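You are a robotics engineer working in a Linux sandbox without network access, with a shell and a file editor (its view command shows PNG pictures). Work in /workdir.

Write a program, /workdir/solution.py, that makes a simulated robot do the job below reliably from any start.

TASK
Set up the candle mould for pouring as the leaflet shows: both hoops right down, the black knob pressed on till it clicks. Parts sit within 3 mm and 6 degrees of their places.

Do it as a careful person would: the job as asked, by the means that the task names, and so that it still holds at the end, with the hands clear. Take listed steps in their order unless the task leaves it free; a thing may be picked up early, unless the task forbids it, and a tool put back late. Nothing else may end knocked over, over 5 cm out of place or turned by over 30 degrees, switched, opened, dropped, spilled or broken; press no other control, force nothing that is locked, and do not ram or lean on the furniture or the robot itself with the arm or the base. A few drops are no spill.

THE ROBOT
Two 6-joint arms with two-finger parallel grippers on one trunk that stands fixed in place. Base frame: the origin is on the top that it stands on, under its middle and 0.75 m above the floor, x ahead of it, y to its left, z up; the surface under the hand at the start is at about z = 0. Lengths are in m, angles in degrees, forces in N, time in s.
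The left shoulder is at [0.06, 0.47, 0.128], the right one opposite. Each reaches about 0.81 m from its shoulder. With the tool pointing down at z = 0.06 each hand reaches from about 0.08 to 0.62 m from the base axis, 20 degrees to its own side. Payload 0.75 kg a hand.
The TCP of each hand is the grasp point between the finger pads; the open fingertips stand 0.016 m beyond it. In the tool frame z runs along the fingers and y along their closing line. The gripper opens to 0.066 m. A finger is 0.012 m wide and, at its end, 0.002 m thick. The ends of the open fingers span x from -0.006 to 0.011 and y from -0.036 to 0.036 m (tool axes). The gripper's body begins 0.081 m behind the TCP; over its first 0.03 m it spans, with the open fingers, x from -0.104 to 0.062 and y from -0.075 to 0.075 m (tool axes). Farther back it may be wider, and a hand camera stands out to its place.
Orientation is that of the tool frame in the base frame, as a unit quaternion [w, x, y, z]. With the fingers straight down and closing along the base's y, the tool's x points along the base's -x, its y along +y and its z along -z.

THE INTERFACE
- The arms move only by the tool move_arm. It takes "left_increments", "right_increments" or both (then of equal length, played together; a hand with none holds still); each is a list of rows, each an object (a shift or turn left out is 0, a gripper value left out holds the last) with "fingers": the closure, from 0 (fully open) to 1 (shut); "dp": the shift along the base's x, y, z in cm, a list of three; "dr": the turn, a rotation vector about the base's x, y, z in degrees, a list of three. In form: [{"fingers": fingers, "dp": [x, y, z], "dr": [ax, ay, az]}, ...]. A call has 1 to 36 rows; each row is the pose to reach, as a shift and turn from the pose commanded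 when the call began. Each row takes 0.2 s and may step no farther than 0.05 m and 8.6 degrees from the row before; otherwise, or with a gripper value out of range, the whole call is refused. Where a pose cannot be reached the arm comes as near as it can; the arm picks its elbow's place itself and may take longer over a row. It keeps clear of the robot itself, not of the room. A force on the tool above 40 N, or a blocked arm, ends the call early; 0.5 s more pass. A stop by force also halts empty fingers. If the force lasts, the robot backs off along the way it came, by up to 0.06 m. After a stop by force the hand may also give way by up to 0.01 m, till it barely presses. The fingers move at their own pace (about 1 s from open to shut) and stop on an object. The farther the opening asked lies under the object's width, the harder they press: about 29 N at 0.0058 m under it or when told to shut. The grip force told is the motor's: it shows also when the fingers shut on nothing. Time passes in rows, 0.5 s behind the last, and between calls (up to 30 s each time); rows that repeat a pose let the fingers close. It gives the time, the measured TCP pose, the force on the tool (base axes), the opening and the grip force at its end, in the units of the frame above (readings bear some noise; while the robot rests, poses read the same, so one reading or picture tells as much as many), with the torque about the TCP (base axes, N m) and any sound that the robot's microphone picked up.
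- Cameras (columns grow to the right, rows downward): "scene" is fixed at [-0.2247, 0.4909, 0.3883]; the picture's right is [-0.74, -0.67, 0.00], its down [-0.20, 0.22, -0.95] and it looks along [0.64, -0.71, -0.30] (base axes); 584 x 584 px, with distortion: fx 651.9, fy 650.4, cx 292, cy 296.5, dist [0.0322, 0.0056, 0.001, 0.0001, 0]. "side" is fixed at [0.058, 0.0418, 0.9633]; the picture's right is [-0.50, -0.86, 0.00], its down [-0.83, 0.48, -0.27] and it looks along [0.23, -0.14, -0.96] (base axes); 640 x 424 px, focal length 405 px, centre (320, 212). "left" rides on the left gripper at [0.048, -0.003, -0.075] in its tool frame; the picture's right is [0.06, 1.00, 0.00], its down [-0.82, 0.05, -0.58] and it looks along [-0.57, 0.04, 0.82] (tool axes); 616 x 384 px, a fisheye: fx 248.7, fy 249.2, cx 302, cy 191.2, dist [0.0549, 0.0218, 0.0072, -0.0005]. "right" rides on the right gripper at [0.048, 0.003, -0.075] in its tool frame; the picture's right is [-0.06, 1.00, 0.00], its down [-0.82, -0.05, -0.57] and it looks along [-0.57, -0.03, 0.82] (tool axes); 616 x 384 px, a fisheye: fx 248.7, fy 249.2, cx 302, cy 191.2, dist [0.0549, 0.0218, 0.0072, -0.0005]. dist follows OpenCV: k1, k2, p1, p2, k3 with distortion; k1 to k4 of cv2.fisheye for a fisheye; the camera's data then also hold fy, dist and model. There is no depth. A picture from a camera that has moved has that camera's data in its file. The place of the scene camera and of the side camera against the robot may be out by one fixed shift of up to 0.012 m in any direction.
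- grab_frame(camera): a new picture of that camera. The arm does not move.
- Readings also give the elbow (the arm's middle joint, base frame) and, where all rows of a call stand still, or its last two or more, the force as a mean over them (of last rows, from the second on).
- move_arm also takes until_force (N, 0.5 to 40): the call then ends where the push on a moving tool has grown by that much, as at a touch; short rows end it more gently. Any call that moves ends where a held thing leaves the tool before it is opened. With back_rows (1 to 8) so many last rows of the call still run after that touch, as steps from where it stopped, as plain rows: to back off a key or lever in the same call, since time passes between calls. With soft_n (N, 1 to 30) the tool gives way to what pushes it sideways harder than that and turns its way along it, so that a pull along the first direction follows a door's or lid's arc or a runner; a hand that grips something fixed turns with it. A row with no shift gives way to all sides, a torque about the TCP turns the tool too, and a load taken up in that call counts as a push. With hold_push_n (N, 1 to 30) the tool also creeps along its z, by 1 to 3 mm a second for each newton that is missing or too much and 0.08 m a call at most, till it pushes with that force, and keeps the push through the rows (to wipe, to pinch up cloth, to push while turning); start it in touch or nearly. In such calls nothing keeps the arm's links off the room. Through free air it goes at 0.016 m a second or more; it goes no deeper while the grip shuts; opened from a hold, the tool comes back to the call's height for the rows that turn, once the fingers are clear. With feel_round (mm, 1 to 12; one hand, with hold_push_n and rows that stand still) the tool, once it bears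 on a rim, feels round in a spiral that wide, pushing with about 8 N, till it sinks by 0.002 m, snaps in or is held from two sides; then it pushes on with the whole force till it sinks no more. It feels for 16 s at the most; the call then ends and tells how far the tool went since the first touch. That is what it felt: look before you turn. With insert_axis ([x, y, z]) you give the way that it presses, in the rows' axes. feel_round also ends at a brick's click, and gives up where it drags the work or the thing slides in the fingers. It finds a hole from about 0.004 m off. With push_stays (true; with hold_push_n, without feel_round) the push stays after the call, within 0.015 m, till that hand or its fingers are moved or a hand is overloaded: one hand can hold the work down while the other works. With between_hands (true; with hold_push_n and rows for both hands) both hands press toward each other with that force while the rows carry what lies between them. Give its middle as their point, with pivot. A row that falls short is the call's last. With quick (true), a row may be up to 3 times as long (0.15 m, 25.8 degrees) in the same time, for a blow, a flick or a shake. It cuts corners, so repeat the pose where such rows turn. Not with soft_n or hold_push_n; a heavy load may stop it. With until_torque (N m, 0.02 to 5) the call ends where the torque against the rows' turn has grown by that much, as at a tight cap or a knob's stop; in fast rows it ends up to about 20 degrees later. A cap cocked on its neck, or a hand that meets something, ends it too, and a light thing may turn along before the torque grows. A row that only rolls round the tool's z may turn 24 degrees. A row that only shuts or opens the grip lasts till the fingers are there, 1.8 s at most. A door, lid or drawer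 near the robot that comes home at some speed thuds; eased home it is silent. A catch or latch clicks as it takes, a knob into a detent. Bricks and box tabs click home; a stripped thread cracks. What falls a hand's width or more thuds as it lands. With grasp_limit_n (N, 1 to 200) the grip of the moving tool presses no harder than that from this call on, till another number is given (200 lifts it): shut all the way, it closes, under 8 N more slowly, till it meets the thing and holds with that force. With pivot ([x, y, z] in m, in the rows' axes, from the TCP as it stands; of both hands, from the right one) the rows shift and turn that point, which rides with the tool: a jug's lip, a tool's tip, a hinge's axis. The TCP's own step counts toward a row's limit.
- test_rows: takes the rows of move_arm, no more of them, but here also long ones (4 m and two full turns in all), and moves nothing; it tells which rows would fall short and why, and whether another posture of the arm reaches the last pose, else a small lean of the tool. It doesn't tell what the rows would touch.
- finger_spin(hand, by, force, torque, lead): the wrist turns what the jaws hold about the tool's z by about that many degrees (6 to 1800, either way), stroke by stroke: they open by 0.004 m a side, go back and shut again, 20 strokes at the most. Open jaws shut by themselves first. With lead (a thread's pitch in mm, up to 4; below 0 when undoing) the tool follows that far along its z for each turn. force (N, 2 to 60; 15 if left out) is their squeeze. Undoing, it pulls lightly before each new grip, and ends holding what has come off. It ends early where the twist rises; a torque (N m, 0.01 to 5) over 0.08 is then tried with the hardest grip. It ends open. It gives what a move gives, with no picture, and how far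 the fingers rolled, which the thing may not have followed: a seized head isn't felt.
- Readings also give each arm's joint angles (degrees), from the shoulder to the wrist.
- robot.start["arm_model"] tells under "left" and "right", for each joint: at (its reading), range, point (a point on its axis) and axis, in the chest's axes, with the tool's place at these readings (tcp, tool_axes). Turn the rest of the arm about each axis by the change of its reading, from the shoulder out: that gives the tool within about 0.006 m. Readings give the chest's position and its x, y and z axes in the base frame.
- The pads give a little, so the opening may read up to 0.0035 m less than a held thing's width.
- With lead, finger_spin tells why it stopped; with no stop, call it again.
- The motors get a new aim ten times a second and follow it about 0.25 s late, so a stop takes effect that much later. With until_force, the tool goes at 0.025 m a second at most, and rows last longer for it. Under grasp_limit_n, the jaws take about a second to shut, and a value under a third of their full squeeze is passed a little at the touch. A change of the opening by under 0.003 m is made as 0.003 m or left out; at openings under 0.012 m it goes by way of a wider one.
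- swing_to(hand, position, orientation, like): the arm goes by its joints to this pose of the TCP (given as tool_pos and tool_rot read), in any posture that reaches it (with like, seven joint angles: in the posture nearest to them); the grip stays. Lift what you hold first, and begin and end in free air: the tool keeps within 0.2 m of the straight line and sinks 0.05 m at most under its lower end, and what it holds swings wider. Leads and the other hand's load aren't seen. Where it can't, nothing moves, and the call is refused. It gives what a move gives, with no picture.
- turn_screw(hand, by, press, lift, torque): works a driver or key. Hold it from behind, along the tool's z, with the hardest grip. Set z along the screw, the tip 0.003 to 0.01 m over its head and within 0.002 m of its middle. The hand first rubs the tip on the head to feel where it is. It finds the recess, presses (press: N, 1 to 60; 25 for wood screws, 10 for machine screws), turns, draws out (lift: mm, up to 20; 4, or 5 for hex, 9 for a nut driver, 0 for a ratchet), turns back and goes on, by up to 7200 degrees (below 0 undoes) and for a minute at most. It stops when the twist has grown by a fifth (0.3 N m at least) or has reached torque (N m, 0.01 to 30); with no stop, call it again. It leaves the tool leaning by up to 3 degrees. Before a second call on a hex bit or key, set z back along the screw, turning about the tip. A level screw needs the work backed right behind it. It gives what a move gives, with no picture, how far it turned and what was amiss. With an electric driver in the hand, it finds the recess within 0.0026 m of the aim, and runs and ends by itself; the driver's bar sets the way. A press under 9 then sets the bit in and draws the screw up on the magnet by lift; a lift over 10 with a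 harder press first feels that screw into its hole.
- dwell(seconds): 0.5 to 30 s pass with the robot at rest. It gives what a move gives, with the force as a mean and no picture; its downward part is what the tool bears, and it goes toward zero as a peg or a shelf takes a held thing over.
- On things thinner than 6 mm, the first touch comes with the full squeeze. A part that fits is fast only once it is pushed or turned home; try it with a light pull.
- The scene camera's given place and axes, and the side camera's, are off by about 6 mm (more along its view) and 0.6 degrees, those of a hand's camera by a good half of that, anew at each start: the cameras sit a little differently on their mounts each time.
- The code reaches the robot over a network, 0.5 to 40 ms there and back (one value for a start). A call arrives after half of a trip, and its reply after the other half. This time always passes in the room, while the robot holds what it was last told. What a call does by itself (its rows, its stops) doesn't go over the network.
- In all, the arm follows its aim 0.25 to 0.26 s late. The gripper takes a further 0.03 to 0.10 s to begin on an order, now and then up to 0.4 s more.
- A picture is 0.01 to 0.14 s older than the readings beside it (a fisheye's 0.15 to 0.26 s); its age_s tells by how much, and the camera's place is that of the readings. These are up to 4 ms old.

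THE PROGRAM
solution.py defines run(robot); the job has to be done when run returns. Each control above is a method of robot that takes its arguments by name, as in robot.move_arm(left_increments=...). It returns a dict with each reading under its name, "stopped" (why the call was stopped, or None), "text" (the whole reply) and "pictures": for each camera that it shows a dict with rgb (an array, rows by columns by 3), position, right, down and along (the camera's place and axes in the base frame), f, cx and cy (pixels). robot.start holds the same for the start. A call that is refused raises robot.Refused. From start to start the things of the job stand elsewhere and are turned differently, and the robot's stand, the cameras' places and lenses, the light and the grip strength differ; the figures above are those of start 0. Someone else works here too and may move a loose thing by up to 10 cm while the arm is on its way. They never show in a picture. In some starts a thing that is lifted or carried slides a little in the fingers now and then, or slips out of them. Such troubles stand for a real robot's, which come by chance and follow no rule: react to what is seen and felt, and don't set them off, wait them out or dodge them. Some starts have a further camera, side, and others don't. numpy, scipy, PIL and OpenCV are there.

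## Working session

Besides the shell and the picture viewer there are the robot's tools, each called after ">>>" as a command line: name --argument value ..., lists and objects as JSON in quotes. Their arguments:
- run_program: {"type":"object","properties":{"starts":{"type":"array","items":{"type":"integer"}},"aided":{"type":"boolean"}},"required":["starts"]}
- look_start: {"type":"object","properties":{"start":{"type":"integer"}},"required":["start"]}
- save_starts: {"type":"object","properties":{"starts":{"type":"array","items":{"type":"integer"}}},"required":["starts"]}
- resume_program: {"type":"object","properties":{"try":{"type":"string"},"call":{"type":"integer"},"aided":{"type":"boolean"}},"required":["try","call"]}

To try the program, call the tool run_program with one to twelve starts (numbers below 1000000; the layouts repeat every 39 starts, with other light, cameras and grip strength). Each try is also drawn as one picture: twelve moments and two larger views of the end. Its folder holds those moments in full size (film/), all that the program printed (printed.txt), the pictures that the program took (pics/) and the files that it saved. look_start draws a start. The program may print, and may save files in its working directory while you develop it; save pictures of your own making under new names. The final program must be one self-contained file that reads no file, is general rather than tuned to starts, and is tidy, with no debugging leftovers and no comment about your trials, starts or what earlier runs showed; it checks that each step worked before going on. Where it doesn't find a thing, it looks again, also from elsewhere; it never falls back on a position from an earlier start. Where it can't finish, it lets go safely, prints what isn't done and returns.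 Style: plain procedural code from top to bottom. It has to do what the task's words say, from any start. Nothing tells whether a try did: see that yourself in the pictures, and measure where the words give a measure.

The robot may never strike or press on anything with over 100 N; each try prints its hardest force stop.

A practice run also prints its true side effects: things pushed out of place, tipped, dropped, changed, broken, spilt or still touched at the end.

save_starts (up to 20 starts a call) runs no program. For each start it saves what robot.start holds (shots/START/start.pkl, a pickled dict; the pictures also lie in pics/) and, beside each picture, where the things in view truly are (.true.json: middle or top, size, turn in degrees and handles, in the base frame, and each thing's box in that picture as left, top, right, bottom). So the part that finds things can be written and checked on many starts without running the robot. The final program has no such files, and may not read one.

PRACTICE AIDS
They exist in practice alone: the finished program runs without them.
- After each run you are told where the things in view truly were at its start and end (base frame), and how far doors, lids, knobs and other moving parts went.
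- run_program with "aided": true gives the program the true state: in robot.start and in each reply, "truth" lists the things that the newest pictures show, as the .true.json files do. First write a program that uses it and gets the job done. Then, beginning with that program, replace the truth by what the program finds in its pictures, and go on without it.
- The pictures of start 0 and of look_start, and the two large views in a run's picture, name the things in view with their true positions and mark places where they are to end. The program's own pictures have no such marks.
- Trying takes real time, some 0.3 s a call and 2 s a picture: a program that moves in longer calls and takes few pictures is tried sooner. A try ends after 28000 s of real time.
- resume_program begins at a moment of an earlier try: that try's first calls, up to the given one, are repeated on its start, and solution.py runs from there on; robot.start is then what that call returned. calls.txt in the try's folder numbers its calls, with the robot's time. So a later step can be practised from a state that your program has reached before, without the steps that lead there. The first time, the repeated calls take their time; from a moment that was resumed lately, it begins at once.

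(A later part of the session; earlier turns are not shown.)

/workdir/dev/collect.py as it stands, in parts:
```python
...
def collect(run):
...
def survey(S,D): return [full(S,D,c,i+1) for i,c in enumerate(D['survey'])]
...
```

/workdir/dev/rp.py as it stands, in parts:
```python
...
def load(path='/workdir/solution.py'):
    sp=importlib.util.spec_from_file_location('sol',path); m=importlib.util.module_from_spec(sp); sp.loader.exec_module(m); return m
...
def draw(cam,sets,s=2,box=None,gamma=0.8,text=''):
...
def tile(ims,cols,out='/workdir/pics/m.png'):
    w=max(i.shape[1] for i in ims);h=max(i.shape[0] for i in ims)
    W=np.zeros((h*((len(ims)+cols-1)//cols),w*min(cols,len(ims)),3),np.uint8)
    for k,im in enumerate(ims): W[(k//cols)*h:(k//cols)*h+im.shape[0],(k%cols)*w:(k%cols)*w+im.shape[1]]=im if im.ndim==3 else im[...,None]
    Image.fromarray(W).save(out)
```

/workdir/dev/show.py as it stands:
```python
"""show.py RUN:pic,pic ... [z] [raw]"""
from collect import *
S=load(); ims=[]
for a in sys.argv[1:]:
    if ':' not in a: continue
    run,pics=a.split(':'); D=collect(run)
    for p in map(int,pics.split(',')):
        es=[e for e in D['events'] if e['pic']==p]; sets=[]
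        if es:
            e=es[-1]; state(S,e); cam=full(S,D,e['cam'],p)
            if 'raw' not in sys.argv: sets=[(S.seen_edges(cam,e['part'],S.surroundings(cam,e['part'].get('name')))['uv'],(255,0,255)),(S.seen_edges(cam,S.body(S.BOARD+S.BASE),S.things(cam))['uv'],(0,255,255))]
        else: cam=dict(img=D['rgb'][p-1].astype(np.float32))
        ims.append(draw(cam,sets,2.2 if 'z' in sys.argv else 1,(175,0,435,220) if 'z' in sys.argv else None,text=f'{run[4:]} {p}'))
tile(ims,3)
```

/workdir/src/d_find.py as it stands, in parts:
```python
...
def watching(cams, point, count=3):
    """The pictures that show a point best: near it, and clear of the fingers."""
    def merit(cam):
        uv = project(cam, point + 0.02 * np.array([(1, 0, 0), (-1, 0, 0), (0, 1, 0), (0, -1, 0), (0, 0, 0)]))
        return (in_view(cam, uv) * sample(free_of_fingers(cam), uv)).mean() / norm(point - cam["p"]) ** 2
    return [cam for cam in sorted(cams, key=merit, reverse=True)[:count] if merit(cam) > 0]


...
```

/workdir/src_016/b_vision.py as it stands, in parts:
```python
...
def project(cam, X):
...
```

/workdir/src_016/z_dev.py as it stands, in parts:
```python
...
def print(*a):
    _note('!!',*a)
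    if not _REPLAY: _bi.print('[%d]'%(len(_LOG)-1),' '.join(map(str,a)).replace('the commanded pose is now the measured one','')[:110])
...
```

View /workdir/pics/m.png

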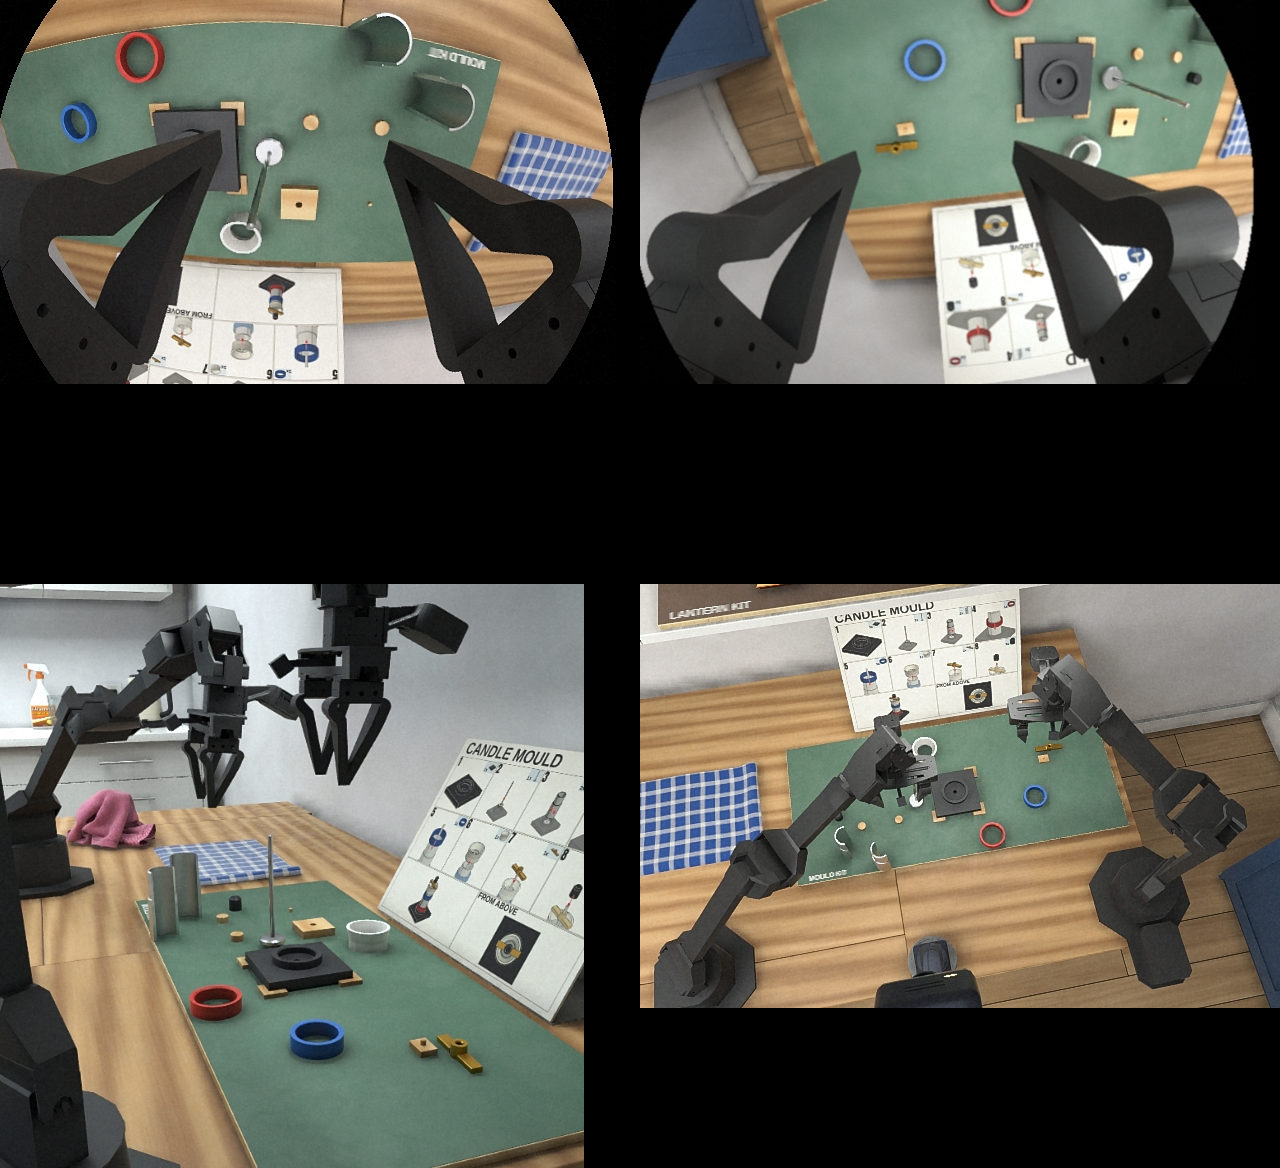

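>>> run_program --starts '[14,22,32,8,38,45,49,48,37]'

```text
start 14: the program ran to its end; ended at 110 s after 48 calls; force stops 0; side effects: none; picture: runs/017_start14/film.png
truly, at the start (base frame, m): wick pin middle [0.307, 0.041, 0.02], turned -119.0 degrees; mould half middle [0.277, 0.103, 0.059], turned -87.0 degrees; mould half middle [0.248, -0.105, 0.059], turned 140.0 degrees; large hoop middle [0.232, -0.221, 0.017], turned 19.0 degrees; small hoop middle [0.321, -0.289, 0.017], turned -96.0 degrees; pouring collar middle [0.522, -0.224, 0.023], turned 72.0 degrees; centring bar middle [0.429, -0.433, 0.016], turned -26.0 degrees; wick knob middle [0.413, 0.201, 0.02], turned 61.0 degrees; tea towel middle [0.422, 0.5, 0.003], its own corners [[0.536, 0.667, 0.001], [0.531, 0.665, 0.003], [0.532, 0.658, 0.004], [0.532, 0.654, 0.006]], 26% lying open; mould base middle [0.365, -0.115, 0.022], turned -90.0 degrees; mould kit board middle [0.385, -0.115, 0.011], turned -90.0 degrees
truly, at the end (base frame, m): wick pin middle [0.307, 0.041, 0.02], turned -119.0 degrees; mould half middle [0.277, 0.103, 0.059], turned -87.0 degrees; mould half middle [0.248, -0.105, 0.059], turned 140.0 degrees; large hoop middle [0.232, -0.221, 0.017], turned 19.0 degrees; small hoop middle [0.321, -0.289, 0.017], turned -96.0 degrees; pouring collar middle [0.522, -0.224, 0.023], turned 72.0 degrees; centring bar middle [0.429, -0.433, 0.016], turned -26.0 degrees; wick knob middle [0.413, 0.201, 0.02], turned 61.0 degrees; mould base middle [0.365, -0.115, 0.022], turned -90.0 degrees; tea towel middle [0.422, 0.5, 0.003], its own corners [[0.536, 0.667, 0.001], [0.531, 0.665, 0.003], [0.532, 0.658, 0.004], [0.532, 0.654, 0.006]], 26%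 lying open; mould kit board middle [0.385, -0.115, 0.011], turned -90.0 degrees; mould leaflet middle [0.67, -0.115, 0.133], turned -90.0 degrees
[48] LookupError: it is nowhere to be seen

start 22: the program ran to its end; ended at 113 s after 48 calls; force stops 0; side effects: none; picture: runs/017_start22/film.png
truly, at the start (base frame, m): wick pin middle [0.544, 0.019, 0.051], turned -93.0 degrees; mould half middle [0.263, -0.045, 0.059], turned 28.0 degrees; mould half middle [0.243, 0.042, 0.059], turned 73.0 degrees; large hoop middle [0.243, -0.197, 0.017], turned 145.0 degrees; small hoop middle [0.273, -0.314, 0.017], turned -19.0 degrees; pouring collar middle [0.486, -0.113, 0.023], turned -61.0 degrees; centring bar middle [0.457, -0.415, 0.016], turned -83.0 degrees; wick knob middle [0.361, 0.168, 0.02], turned -149.0 degrees; mould base middle [0.365, -0.115, 0.022], turned -90.0 degrees; mould kit board middle [0.385, -0.115, 0.011], turned -90.0 degrees; mould leaflet middle [0.67, -0.115, 0.133], turned -90.0 degrees
truly, at the end (base frame, m): wick pin middle [0.544, 0.019, 0.051], turned -93.0 degrees; mould half middle [0.263, -0.045, 0.059], turned 28.0 degrees; mould half middle [0.243, 0.042, 0.059], turned 73.0 degrees; large hoop middle [0.243, -0.197, 0.017], turned 145.0 degrees; small hoop middle [0.273, -0.314, 0.017], turned -19.0 degrees; pouring collar middle [0.486, -0.113, 0.023], turned -61.0 degrees; centring bar middle [0.457, -0.415, 0.016], turned -83.0 degrees; wick knob middle [0.361, 0.168, 0.02], turned -149.0 degrees; tea towel middle [0.421, 0.5, 0.003], its own corners [[0.536, 0.667, 0.001], [0.531, 0.665, 0.003], [0.532, 0.659, 0.004], [0.532, 0.654, 0.006]], 26% lying open; mould base middle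 [0.365, -0.115, 0.022], turned -90.0 degrees; mould kit board middle [0.385, -0.115, 0.011], turned -90.0 degrees; mould leaflet middle [0.67, -0.115, 0.133], turned -90.0 degrees
[48] LookupError: it is nowhere to be seen

start 32: the program ran to its end; ended at 114 s after 48 calls; force stops 0; side effects: none; picture: runs/017_start32/film.png
truly, at the start (base frame, m): wick pin middle [0.459, -0.108, 0.02], turned 29.0 degrees; mould half middle [0.235, -0.066, 0.059], turned 27.0 degrees; mould half middle [0.335, 0.204, 0.059], turned -103.0 degrees; large hoop middle [0.234, -0.18, 0.017], turned 104.0 degrees; small hoop middle [0.258, -0.266, 0.017], turned 33.0 degrees; pouring collar middle [0.44, -0.228, 0.023], turned -114.0 degrees; centring bar middle [0.46, -0.373, 0.016], turned -38.0 degrees; wick knob middle [0.484, 0.139, 0.02], turned 156.0 degrees; mould base middle [0.365, -0.115, 0.022], turned -90.0 degrees; mould kit board middle [0.385, -0.115, 0.011], turned -90.0 degrees; mould leaflet middle [0.67, -0.115, 0.133], turned -90.0 degrees; ball finial middle [0.46, -0.16, 0.672], turned -90.0 degrees
truly, at the end (base frame, m): wick pin middle [0.459, -0.108, 0.02], turned 29.0 degrees; mould half middle [0.235, -0.066, 0.059], turned 27.0 degrees; mould half middle [0.335, 0.204, 0.059], turned -103.0 degrees; large hoop middle [0.234, -0.18, 0.017], turned 104.0 degrees; small hoop middle [0.258, -0.266, 0.017], turned 33.0 degrees; pouring collar middle [0.44, -0.228, 0.023], turned -114.0 degrees; centring bar middle [0.46, -0.373, 0.016], turned -38.0 degrees; wick knob middle [0.484, 0.139, 0.02], turned 156.0 degrees; mould base middle [0.365, -0.115, 0.022], turned -90.0 degrees; tea towel middle [0.421, 0.5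, 0.003], its own corners [[0.536, 0.667, 0.001], [0.531, 0.665, 0.003], [0.532, 0.659, 0.004], [0.532, 0.654, 0.006]], 26% lying open; mould kit board middle [0.385, -0.115, 0.011], turned -90.0 degrees; mould leaflet middle [0.67, -0.115, 0.133], turned -90.0 degrees
[48] LookupError: it is nowhere to be seen

start 8: the program ran to its end; ended at 523 s after 239 calls; force stops 0; side effects: none; picture: runs/017_start8/film.png
truly, at the start (base frame, m): wick pin middle [0.498, 0.078, 0.087], turned 35.0 degrees; mould half middle [0.268, -0.091, 0.059], turned -31.0 degrees; mould half middle [0.343, 0.145, 0.059], turned -169.0 degrees; large hoop middle [0.239, -0.226, 0.017], turned -177.0 degrees; small hoop middle [0.223, -0.322, 0.017], turned -83.0 degrees; pouring collar middle [0.508, -0.055, 0.023], turned -27.0 degrees; centring bar middle [0.507, -0.375, 0.016], turned -115.0 degrees; wick knob middle [0.416, 0.209, 0.02], turned 41.0 degrees; mould base middle [0.365, -0.115, 0.022], turned -90.0 degrees; mould kit board middle [0.385, -0.115, 0.011], turned -90.0 degrees; mould leaflet middle [0.67, -0.115, 0.133], turned -90.0 degrees; ball finial middle [0.46, -0.16, 0.672], turned -90.0 degrees
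truly, at the end (base frame, m): wick pin middle [0.365, -0.114, 0.093], turned 150.0 degrees; mould half middle [0.365, -0.126, 0.075], turned -90.0 degrees; mould half middle [0.365, -0.103, 0.075], turned 90.0 degrees; large hoop middle [0.365, -0.115, 0.043], turned -157.0 degrees; small hoop middle [0.366, -0.114, 0.095], turned -83.0 degrees; pouring collar middle [0.366, -0.114, 0.127], turned -28.0 degrees; centring bar middle [0.365, -0.114, 0.148], turned 90.0 degrees; wick knob middle [0.365, -0.114, 0.168], turned -4.0 degrees; tea towel middle [0.421, 0.5, 0.003], its own corners [[0.536, 0.667, 0.001], [0.531, 0.665, 0.003], [0.532, 0.659, 0.004], [0.532, 0.654, 0.006]], 26% lying open
[108] large hoop: it isn't where it was

start 38: the program ran to its end; ended at 170 s after 68 calls; force stops 0; side effects: none; picture: runs/017_start38/film.png
truly, at the start (base frame, m): wick pin middle [0.437, 0.104, 0.087], turned 81.0 degrees; mould half middle [0.233, 0.118, 0.059], turned -156.0 degrees; mould half middle [0.233, 0.049, 0.059], turned -140.0 degrees; large hoop middle [0.279, -0.243, 0.017], turned -168.0 degrees; small hoop middle [0.262, -0.326, 0.017], turned 117.0 degrees; pouring collar middle [0.438, -0.265, 0.023], turned -128.0 degrees; centring bar middle [0.384, -0.366, 0.02], turned 50.0 degrees; wick knob middle [0.465, 0.209, 0.02], turned -80.0 degrees; tea towel middle [0.421, 0.5, 0.003], its own corners [[0.536, 0.667, 0.001], [0.531, 0.665, 0.003], [0.532, 0.659, 0.004], [0.532, 0.654, 0.006]], 26% lying open; mould base middle [0.365, -0.115, 0.022], turned -90.0 degrees; mould kit board middle [0.385, -0.115, 0.011], turned -90.0 degrees; ball finial middle [0.46, -0.16, 0.672], turned -90.0 degrees; pillar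 candle middle [0.46, -0.08, 0.695], turned -90.0 degrees
truly, at the end (base frame, m): wick pin middle [0.365, -0.114, 0.093], turned -170.0 degrees; mould half middle [0.233, 0.118, 0.059], turned -156.0 degrees; mould half middle [0.251, 0.065, 0.059], turned -138.0 degrees; large hoop middle [0.279, -0.243, 0.017], turned -168.0 degrees; small hoop middle [0.262, -0.326, 0.017], turned 117.0 degrees; pouring collar middle [0.438, -0.265, 0.023], turned -128.0 degrees; centring bar middle [0.384, -0.366, 0.02], turned 50.0 degrees; wick knob middle [0.465, 0.209, 0.02], turned -80.0 degrees; tea towel middle [0.421, 0.5, 0.003], its own corners [[0.536, 0.667, 0.001], [0.531, 0.665, 0.003], [0.532, 0.659, 0.004], [0.532, 0.654, 0.006]], 26% lying open
[58] first half: the right arm was stopped: stopped in row 5 (right hand): the held thing left the tool; 
[67] first half: neither hand can get at it
[67] first half: neither hand can get at it
[67] first half: neither hand can get at it
[67] first half: neither hand can get at it
[67] first half: neither hand can get at it
[67] first half: neither hand can get at it
[67] first half: neither hand can get at it
[67] first half: neither hand can get at it
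[67] first half: neither hand can get at it
[67] first half: neither hand can get at it
[67] first half: neither hand can get at it
[67] first half: neither hand can get at it
[67] Not done: first half

start 45: the program ran to its end; ended at 199 s after 87 calls; force stops 0; side effects: none; picture: runs/017_start45/film.png
truly, at the start (base frame, m): wick pin middle [0.521, 0.016, 0.087], turned 25.0 degrees; mould half middle [0.318, 0.17, 0.059], turned 142.0 degrees; mould half middle [0.233, 0.002, 0.059], turned -101.0 degrees; large hoop middle [0.237, -0.302, 0.017], turned 91.0 degrees; small hoop middle [0.314, -0.362, 0.017], turned 179.0 degrees; pouring collar middle [0.51, -0.229, 0.023], turned -155.0 degrees; centring bar middle [0.408, -0.423, 0.016], turned 145.0 degrees; wick knob middle [0.413, 0.146, 0.02], turned -54.0 degrees; mould base middle [0.365, -0.115, 0.022], turned -90.0 degrees; mould kit board middle [0.385, -0.115, 0.011], turned -90.0 degrees; mould leaflet middle [0.67, -0.115, 0.133], turned -90.0 degrees
truly, at the end (base frame, m): wick pin middle [0.365, -0.114, 0.093], turned 41.0 degrees; mould half middle [0.318, 0.17, 0.059], turned 142.0 degrees; mould half middle [0.248, -0.047, 0.02], turned 180.0 degrees; large hoop middle [0.237, -0.302, 0.017], turned 91.0 degrees; small hoop middle [0.314, -0.362, 0.017], turned 179.0 degrees; pouring collar middle [0.51, -0.229, 0.023], turned -155.0 degrees; centring bar middle [0.408, -0.423, 0.016], turned 145.0 degrees; wick knob middle [0.413, 0.146, 0.02], turned -54.0 degrees; mould base middle [0.365, -0.115, 0.022], turned -90.0 degrees; tea towel middle [0.421, 0.5, 0.003], its own corners [[0.536, 0.667, 0.001], [0.531, 0.665, 0.003], [0.532,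 0.659, 0.004], [0.532, 0.654, 0.006]], 26% lying open; mould kit board middle [0.385, -0.115, 0.011], turned -90.0 degrees; mould leaflet middle [0.67, -0.115, 0.133], turned -90.0 degrees
[54] first half: the right arm was stopped: stopped in row 5 (right hand): the held thing left the tool; 
[87] LookupError: it is nowhere to be seen

start 49: the program ran to its end; ended at 515 s after 243 calls; force stops 0; side effects: none; picture: runs/017_start49/film.png
truly, at the start (base frame, m): wick pin middle [0.36, 0.107, 0.087], turned 40.0 degrees; mould half middle [0.267, 0.096, 0.059], turned 179.0 degrees; mould half middle [0.26, -0.17, 0.059], turned -138.0 degrees; large hoop middle [0.247, -0.251, 0.017], turned -62.0 degrees; small hoop middle [0.319, -0.396, 0.017], turned -42.0 degrees; pouring collar middle [0.504, -0.294, 0.023], turned -173.0 degrees; centring bar middle [0.487, -0.407, 0.016], turned -19.0 degrees; wick knob middle [0.429, 0.167, 0.02], turned 12.0 degrees; tea towel middle [0.421, 0.5, 0.003], its own corners [[0.536, 0.667, 0.001], [0.531, 0.665, 0.003], [0.532, 0.659, 0.004], [0.532, 0.654, 0.006]], 26% lying open; mould base middle [0.365, -0.115, 0.022], turned -90.0 degrees
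truly, at the end (base frame, m): wick pin middle [0.365, -0.115, 0.093], turned 29.0 degrees; mould half middle [0.366, -0.103, 0.075], turned 90.0 degrees; mould half middle [0.366, -0.126, 0.075], turned -90.0 degrees; large hoop middle [0.366, -0.115, 0.043], turned 9.0 degrees; small hoop middle [0.365, -0.114, 0.095], turned -9.0 degrees; pouring collar middle [0.366, -0.114, 0.127], turned -127.0 degrees; centring bar middle [0.365, -0.114, 0.148], turned 90.0 degrees; wick knob middle [0.365, -0.115, 0.168], turned -18.0 degrees; tea towel middle [0.421, 0.5, 0.003], its own corners [[0.536, 0.667, 0.001], [0.531, 0.665, 0.003], [0.532, 0.659, 0.004], [0.532, 0.654, 0.006]], 26% lying open
[112] large hoop: it isn't where it was

start 48: the program ran to its end; ended at 529 s after 245 calls; force stops 0; side effects: none; picture: runs/017_start48/film.png
truly, at the start (base frame, m): wick pin middle [0.474, -0.029, 0.087], turned 27.0 degrees; mould half middle [0.17, -0.085, 0.059], turned -40.0 degrees; mould half middle [0.21, 0.151, 0.059], turned -57.0 degrees; large hoop middle [0.186, -0.308, 0.017], turned 107.0 degrees; small hoop middle [0.298, -0.421, 0.017], turned -40.0 degrees; pouring collar middle [0.442, -0.266, 0.023], turned -56.0 degrees; centring bar middle [0.365, -0.34, 0.023], turned -90.0 degrees; wick knob middle [0.357, 0.128, 0.02], turned 82.0 degrees; tea towel middle [0.372, 0.5, 0.003], its own corners [[0.486, 0.667, 0.001], [0.481, 0.665, 0.003], [0.482, 0.658, 0.004], [0.482, 0.654, 0.006]], 26% lying open; mould base middle [0.315, -0.115, 0.022], turned -90.0 degrees; mould kit board middle [0.335, -0.115, 0.011], turned -90.0 degrees
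truly, at the end (base frame, m): wick pin middle [0.316, -0.115, 0.093], turned 41.0 degrees; mould half middle [0.316, -0.126, 0.075], turned -90.0 degrees; mould half middle [0.316, -0.103, 0.075], turned 90.0 degrees; large hoop middle [0.315, -0.114, 0.043], turned 107.0 degrees; small hoop middle [0.316, -0.115, 0.095], turned 10.0 degrees; pouring collar middle [0.315, -0.115, 0.127], turned 3.0 degrees; centring bar middle [0.316, -0.114, 0.148], turned -90.0 degrees; wick knob middle [0.316, -0.115, 0.168], turned 52.0 degrees; tea towel middle [0.372, 0.5, 0.003], its own corners [[0.486, 0.667, 0.001], [0.481, 0.665, 0.003], [0.482, 0.658, 0.004], [0.482, 0.654, 0.006]], 26% lying open; mould base middle [0.315, -0.115, 0.022], turned -90.0 degrees

start 37: the program ran to its end; ended at 400 s after 190 calls; force stops 0; side effects: none; picture: runs/017_start37/film.png
truly, at the start (base frame, m): wick pin middle [0.362, -0.024, 0.087], turned 100.0 degrees; mould half middle [0.229, 0.077, 0.059], turned 121.0 degrees; mould half middle [0.278, 0.149, 0.059], turned 87.0 degrees; large hoop middle [0.248, -0.179, 0.017], turned 83.0 degrees; small hoop middle [0.322, -0.296, 0.017], turned 138.0 degrees; pouring collar middle [0.484, -0.064, 0.023], turned 61.0 degrees; centring bar middle [0.442, -0.36, 0.016], turned 88.0 degrees; wick knob middle [0.358, 0.158, 0.02], turned 14.0 degrees; mould base middle [0.365, -0.115, 0.022], turned -90.0 degrees; mould kit board middle [0.385, -0.115, 0.011], turned -90.0 degrees; mould leaflet middle [0.67, -0.115, 0.133], turned -90.0 degrees
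truly, at the end (base frame, m): wick pin middle [0.365, -0.115, 0.093], turned 88.0 degrees; mould half middle [0.365, -0.126, 0.075], turned -92.0 degrees; mould half middle [0.366, -0.103, 0.075], turned 89.0 degrees; large hoop middle [0.365, -0.115, 0.043], turned 36.0 degrees; small hoop middle [0.365, -0.115, 0.095], turned 150.0 degrees; pouring collar middle [0.366, -0.115, 0.127], turned 56.0 degrees; centring bar middle [0.442, -0.36, 0.016], turned 88.0 degrees; wick knob middle [0.358, 0.158, 0.02], turned 14.0 degrees; tea towel middle [0.422, 0.5, 0.003], its own corners [[0.536, 0.667, 0.001], [0.531, 0.665, 0.003], [0.532, 0.658, 0.004], [0.532, 0.654, 0.006]], 26% lying open
[189] bar: neither hand can get at it
[189] bar: neither hand can get at it
[189] bar: neither hand can get at it
[189] bar: neither hand can get at it
[189] bar: neither hand can get at it
[189] bar: neither hand can get at it
[189] bar: neither hand can get at it
[189] bar: neither hand can get at it
[189] bar: neither hand can get at it
[189] bar: neither hand can get at it
[189] bar: neither hand can get at it
[189] bar: neither hand can get at it
[189] bar: neither hand can get at it
[189] bar: neither hand can get at it
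[189] Not done: bar
```

```bash
cd /workdir/runs; for r in 38 45; do sed -n 1,34p 017_start$r/notes.txt | cut -c1-170 | grep -v "^  register"; echo; done; grep -h -A12 "== pin (call 25" 017_start8/notes.txt 017_start49/notes.txt | cut -c1-150; cd ../dev; python3 collect.py 017_start{14,22,32,8,38,45,49,48,37}; python3 show.py 017_start38:17,18,19,20 017_start45:17,18,19,20 raw
```

```text
== pin (call 25, pic 11)
  take pin 2.29 right tilt 40 (72.5 219.3 9.0)
  fit pic12 pin 0.56/153 (71.7 218.7 9.6) moved (-0.8 -0.6 0.6) (-0.1 0.1 1.6)
  fit pic13 pin 0.62/297 (71.7 218.9 9.7) moved (0.0 0.3 0.1) (-0.2 0.1 0.8)
  settle 2 (1.5 0.6 3.2)
  shut 4.8
== pin (call 34, pic 13)
  held pic14 pin 0.71/311 at (0.6 -1.2 42.0) change (-0.5 0.2 -0.7) (-0.0 0.2 -0.0)
  settle 4 (-0.2 0.3 0.2)
  foot dip (0.2 -1.2 21.2) [-7.3, -5.8, -3.1]
  foot 12.5 (1.2 0.2 16.5) [-3.4, -2.5, 1.5]
  judge pic15 pin 0.62/154 (-0.2 0.2 15.6) moved (-0.5 0.0 0.6) (-0.2 0.3 0.0)
== first half (call 48, pic 15)
  take first half 1.72 right tilt 0 (-122.6 171.7 9.1)
  fit pic16 first half 0.67/177 (-123.1 171.2 7.0) moved (-0.5 -0.4 -2.1) (-0.0 0.2 2.0)
  fit pic17 first half 0.64/240 (-123.5 170.8 8.1) moved (-0.4 -0.5 1.1) (0.0 -0.0 0.1)
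  settle 2 (-0.4 0.8 -2.1)
  shut 39.0
  call 58 ['stopped in row 5 (right hand): the held thing left the tool; the commanded pose is now the measured one']
!! first half: the right arm was stopped: stopped in row 5 (right hand): the held thing left the tool; the commanded pose is now the measured one
== first half (call 61, pic 17)
== first half (call 67, pic 19)
  take first half inf None None (-106.1 189.3 9.1)
!! first half: neither hand can get at it
== first half (call 67, pic 19)
  take first half inf None None (-106.1 189.3 9.1)
!! first half: neither hand can get at it
== first half (call 67, pic 19)
  take first half inf None None (-106.1 189.3 9.1)
!! first half: neither hand can get at it
== first half (call 67, pic 19)
  take first half inf None None (-106.1 189.3 9.1)
!! first half: neither hand can get at it
== first half (call 67, pic 19)

== pin (call 25, pic 11)
  take pin 1.25 right tilt 30 (156.8 131.1 9.1)
  fit pic12 pin 0.57/145 (156.5 131.6 9.2) moved (-0.3 0.5 0.1) (-0.0 0.1 0.1)
  fit pic13 pin 0.60/267 (156.0 130.7 10.1) moved (-0.6 -0.8 0.8) (-0.2 0.1 -0.1)
  settle 2 (1.4 -0.8 0.1)
  shut 4.8
== pin (call 34, pic 13)
  held pic14 pin 0.69/276 at (-1.6 -0.7 41.8) change (1.1 -0.1 -1.5) (0.0 1.4 -0.0)
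  settle 4 (0.2 0.2 -0.4)
  foot dip (-1.1 -1.8 20.1) [-1.9, -1.2, -4.1]
  foot 12.5 (1.1 0.4 16.9) [1.6, 1.5, 1.7]
  judge pic15 pin 0.57/137 (-0.2 0.0 15.8) moved (-0.2 0.3 0.8) (-0.2 0.2 -0.0)
== first half (call 46, pic 15)
  take first half 0.07 right tilt 0 (-130.5 128.1 9.0)
  fit pic16 first half 0.45/115 (-130.2 128.9 8.6) moved (0.3 0.8 -0.4) (0.1 0.2 -5.7)
  fit pic17 first half 0.50/164 (-130.1 128.5 8.8) moved (0.1 -0.4 0.2) (0.1 -0.2 5.1)
  settle 1 (0.5 -0.1 1.3)
  shut 40.3
== first half (call 53, pic 17)
  call 54 ['stopped in row 5 (right hand): the held thing left the tool; the commanded pose is now the measured one']
!! first half: the right arm was stopped: stopped in row 5 (right hand): the held thing left the tool; the commanded pose is now the measured one
== first half (call 57, pic 17)
Traceback (most recent call last):
  File "solution.py", line 1613, in run
    try: _run(_Rec(robot))
         ~~~~^^^^^^^^^^^^^
  File "solution.py", line 1583, in run
    if not install(robot, name):
           ~~~~~~~^^^^^^^^^^^^^
  File "solution.py", line 1565, in install
    search(robot, name)
    ~~~~~~^^^^^^^^^^^^^
  File "solution.py", line 1362, in search
    raise LookupError("it is nowhere to be seen")

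== pin (call 25, pic 11)
  take pin 2.51 right tilt 40 (133.9 192.8 9.1)
  fit pic12 pin 0.55/144 (132.7 193.0 9.7) moved (-1.3 0.2 0.7) (0.0 0.1 0.0)
  fit pic13 pin 0.61/280 (132.9 193.4 9.4) moved (0.2 0.4 -0.3) (-0.1 0.1 1.2)
  settle 2 (1.5 0.0 0.4)
  shut 5.2
== pin (call 34, pic 13)
  held pic14 pin 0.55/231 at (1.1 -1.1 43.3) change (-1.4 -0.1 -2.3) (0.1 0.8 -0.2)
  settle 5 (-0.2 -0.1 0.0)
  foot dip (0.2 -0.7 20.2) [0.1, 0.6, -2.2]
  foot 12.5 (0.4 0.4 16.5) [-3.6, -2.5, 0.5]
  judge pic15 pin 0.58/139 (-0.4 0.2 15.5) moved (-0.5 -0.0 0.5) (-0.3 0.6 -0.0)
== first half (call 49, pic 15)
--
== pin (call 25, pic 11)
  take pin 1.11 right tilt 30 (-4.8 222.5 9.0)
  fit pic12 pin 0.52/131 (-5.2 221.9 9.0) moved (-0.4 -0.5 -0.0) (-0.0 0.1 0.1)
  fit pic13 pin 0.51/232 (-5.0 222.0 9.0) moved (0.1 0.0 0.0) (-0.3 0.1 0.6)
  settle 1 (0.3 -0.5 -1.4)
  shut 4.8
== pin (call 32, pic 13)
  held pic14 pin 0.50/205 at (-0.7 -0.4 48.5) change (-0.0 0.1 -2.2) (-0.1 2.1 0.1)
  settle 5 (-0.4 -0.1 0.3)
  foot dip (1.7 2.1 27.1) [-0.8, -0.5, 4.8]
  held pic15 pin 0.48/198 at (-2.9 -2.7 30.2) change (1.7 -0.6 -1.9) (0.3 2.2 -0.3)
  settle 5 (0.3 -0.1 1.0)
  foot dip (-0.2 -0.7 21.3) [1.6, 1.7, -1.4]
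['017_start14', '017_start22', '017_start32', '017_start8', '017_start38', '017_start45', '017_start49', '017_start48', '017_start37']Traceback (most recent call last):
  File "/workdir/dev/show.py", line 12, in <module>
    else: cam=dict(img=D['rgb'][p-1].astype(np.float32))
                       ~~~~~~~~^^^^^
IndexError: list index out of range
```

View /workdir/pics/m.png

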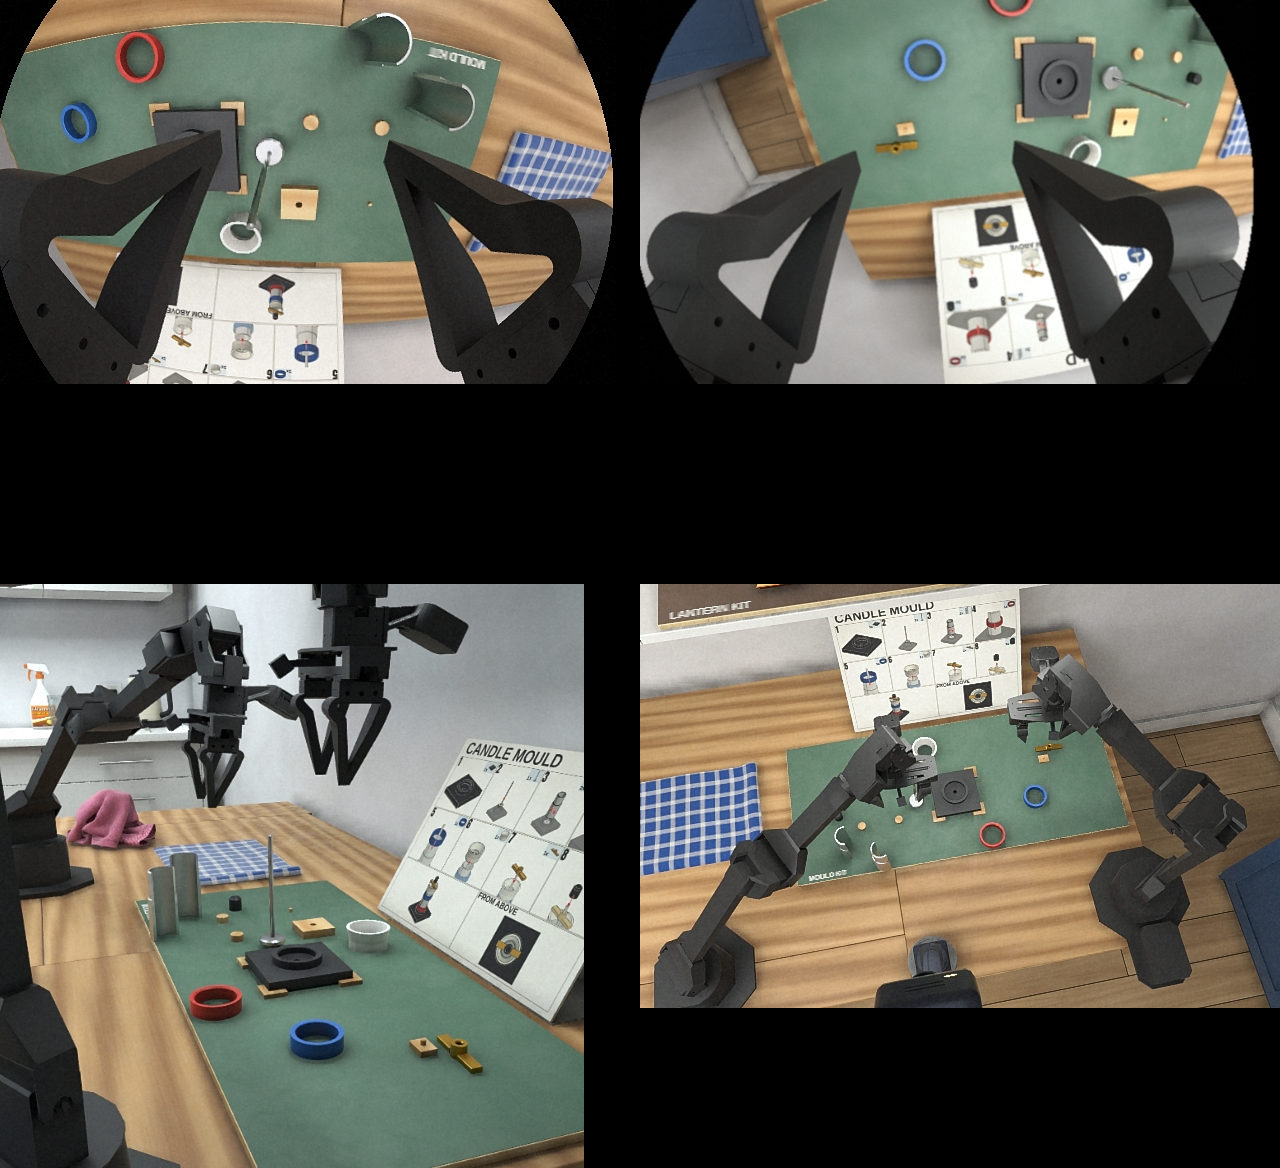

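```bash
cd /workdir/dev; python3 show.py 017_start38:16,17,18 017_start45:17,18,19 raw; cat > t15.py <<'E'
from rp import *
for run,a,b in (('017_start38',56,61),('017_start45',51,57),('015_start5',196,202)):
    L=pickle.load(open(f'/workdir/runs/{run}/log.pkl','rb'))
    for i in range(a,b):
        n,k,r=L[i]
        rows=k.get('right_increments',[])
        print(run,i,n,len(rows),'t %.1f'%r['t'],np.array(r['right_tool_pos'])*1e3,'open %.1f'%(r['right_opening']*1e3),r['right_gripper_force'],[np.round(x['dp'],1).tolist() for x in rows[:7]] if r['stopped'] else '')
E
python3 t15.py
```

```text
017_start38 56 move_arm 5 t 133.7 [236.1  42.7 108.4] open 55.5 0.0 
017_start38 57 move_arm 7 t 135.6 [236.5  44.1 111. ] open 39.0 32.7 
017_start38 58 move_arm 6 t 137.3 [236.5  43.7 130.6] open 0.0 16.9 [[0.1, 0.2, 0.9], [0.1, 0.2, 1.2], [0.1, 0.2, 1.8], [0.1, 0.2, 1.8], [0.1, 0.2, 1.8], [0.0, 0.1, 2.3]]
017_start38 59 dwell 0 t 138.8 [236.5  43.7 130.6] open 0.0 17.3 
017_start38 60 move_arm 4 t 140.5 [236.5  44.2 130.6] open 30.0 0.1 
017_start45 51 move_arm 5 t 117.2 [228.   22.6 108. ] open 55.9 0.1 
017_start45 52 move_arm 7 t 119.1 [228.1  22.8 108.2] open 40.3 32.9 
017_start45 53 move_arm 6 t 120.8 [228.7  24.  126.4] open 40.3 33.8 
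017_start45 54 move_arm 20 t 123.1 [239.8 -49.5 151.2] open 0.0 25.9 [[0.4, -1.2, 0.6], [0.6, -2.7, 1.0], [0.8, -4.6, 1.5], [1.1, -6.6, 2.1], [1.4, -8.7, 2.7], [1.7, -10.5, 3.2], [1.9, -12.1, 3.7]]
017_start45 55 dwell 0 t 124.6 [239.8 -49.5 151.2] open 0.0 26.0 
017_start45 56 move_arm 4 t 126.4 [239.8 -49.5 151.2] open 30.0 0.0 Traceback (most recent call last):
  File "/workdir/dev/t15.py", line 7, in <module>
    print(run,i,n,len(rows),'t %.1f'%r['t'],np.array(r['right_tool_pos'])*1e3,'open %.1f'%(r['right_opening']*1e3),r['right_gripper_force'],[np.round(x['dp'],1).tolist() for x in rows[:7]] if r['stopped'] else '')
                                     ~^^^^^
KeyError: 't'
```

View /workdir/pics/m.png

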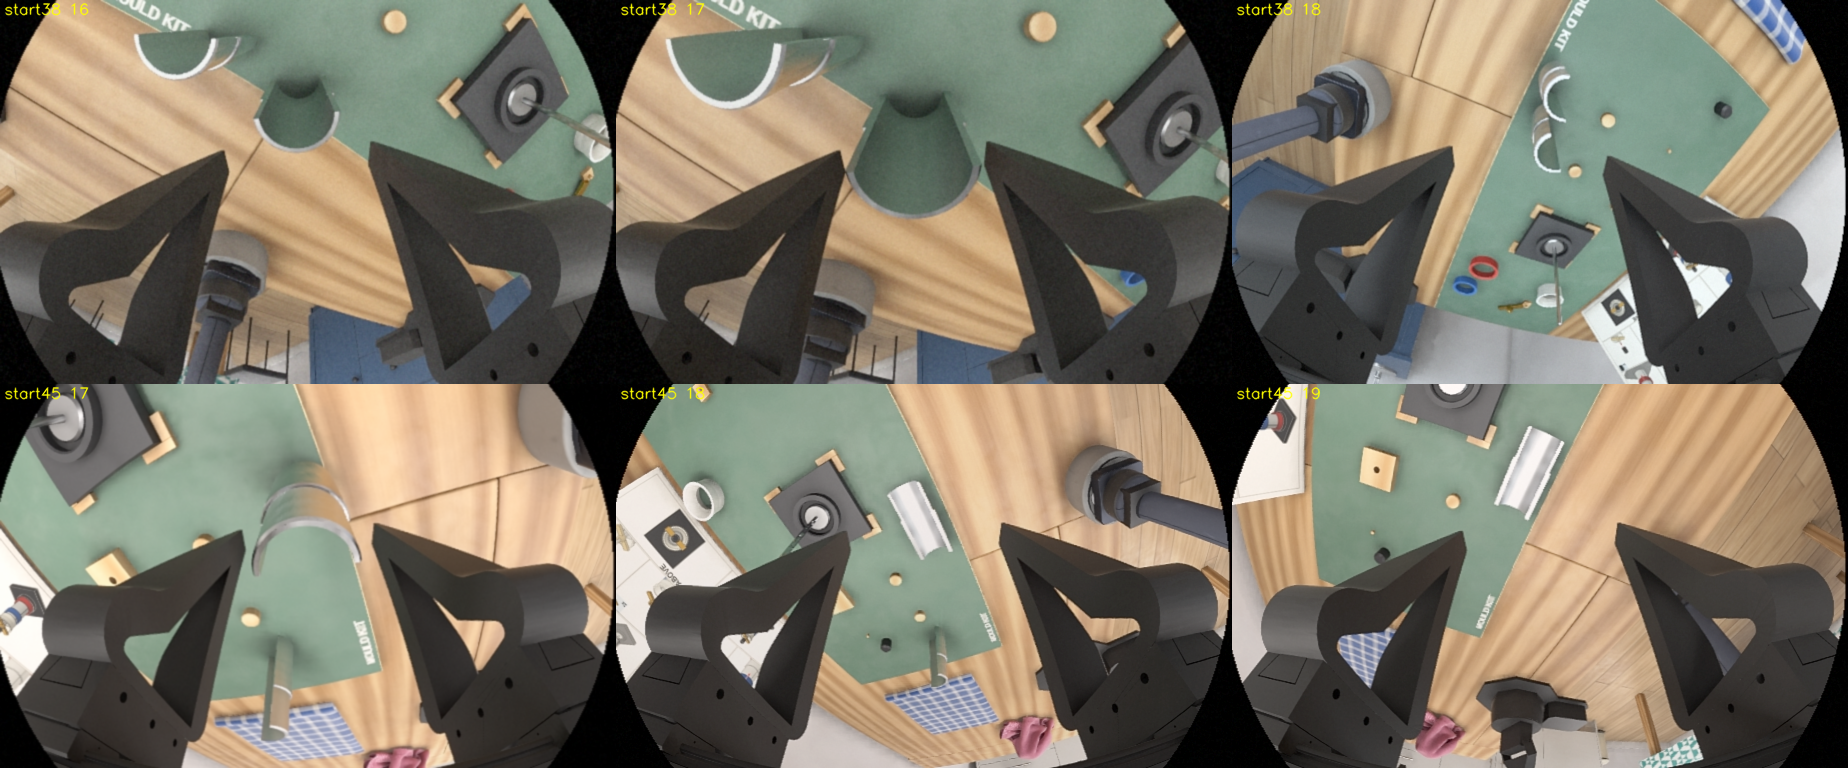

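```bash
cd /workdir/dev; cat > t16.py <<'E'
from collect import *
S=load(); ims=[]
for run,c in (('017_start14',(-58,156,20)),('017_start22',(179,134,51)),('017_start32',(94,7,20))):
    D=collect(run); cams=survey(S,D); P=np.array(c)*1e-3
    for cam in S.watching(cams,P,5):
        u,v=S.project(cam,P).astype(int); u=np.clip(u,110,506); v=np.clip(v,100,284)
        ims.append(draw(cam,[],1.6,(u-110,v-100,u+110,v+100),text=run[4:]))
tile(ims,5)
E
python3 t16.py
```

```text
(no output)
```

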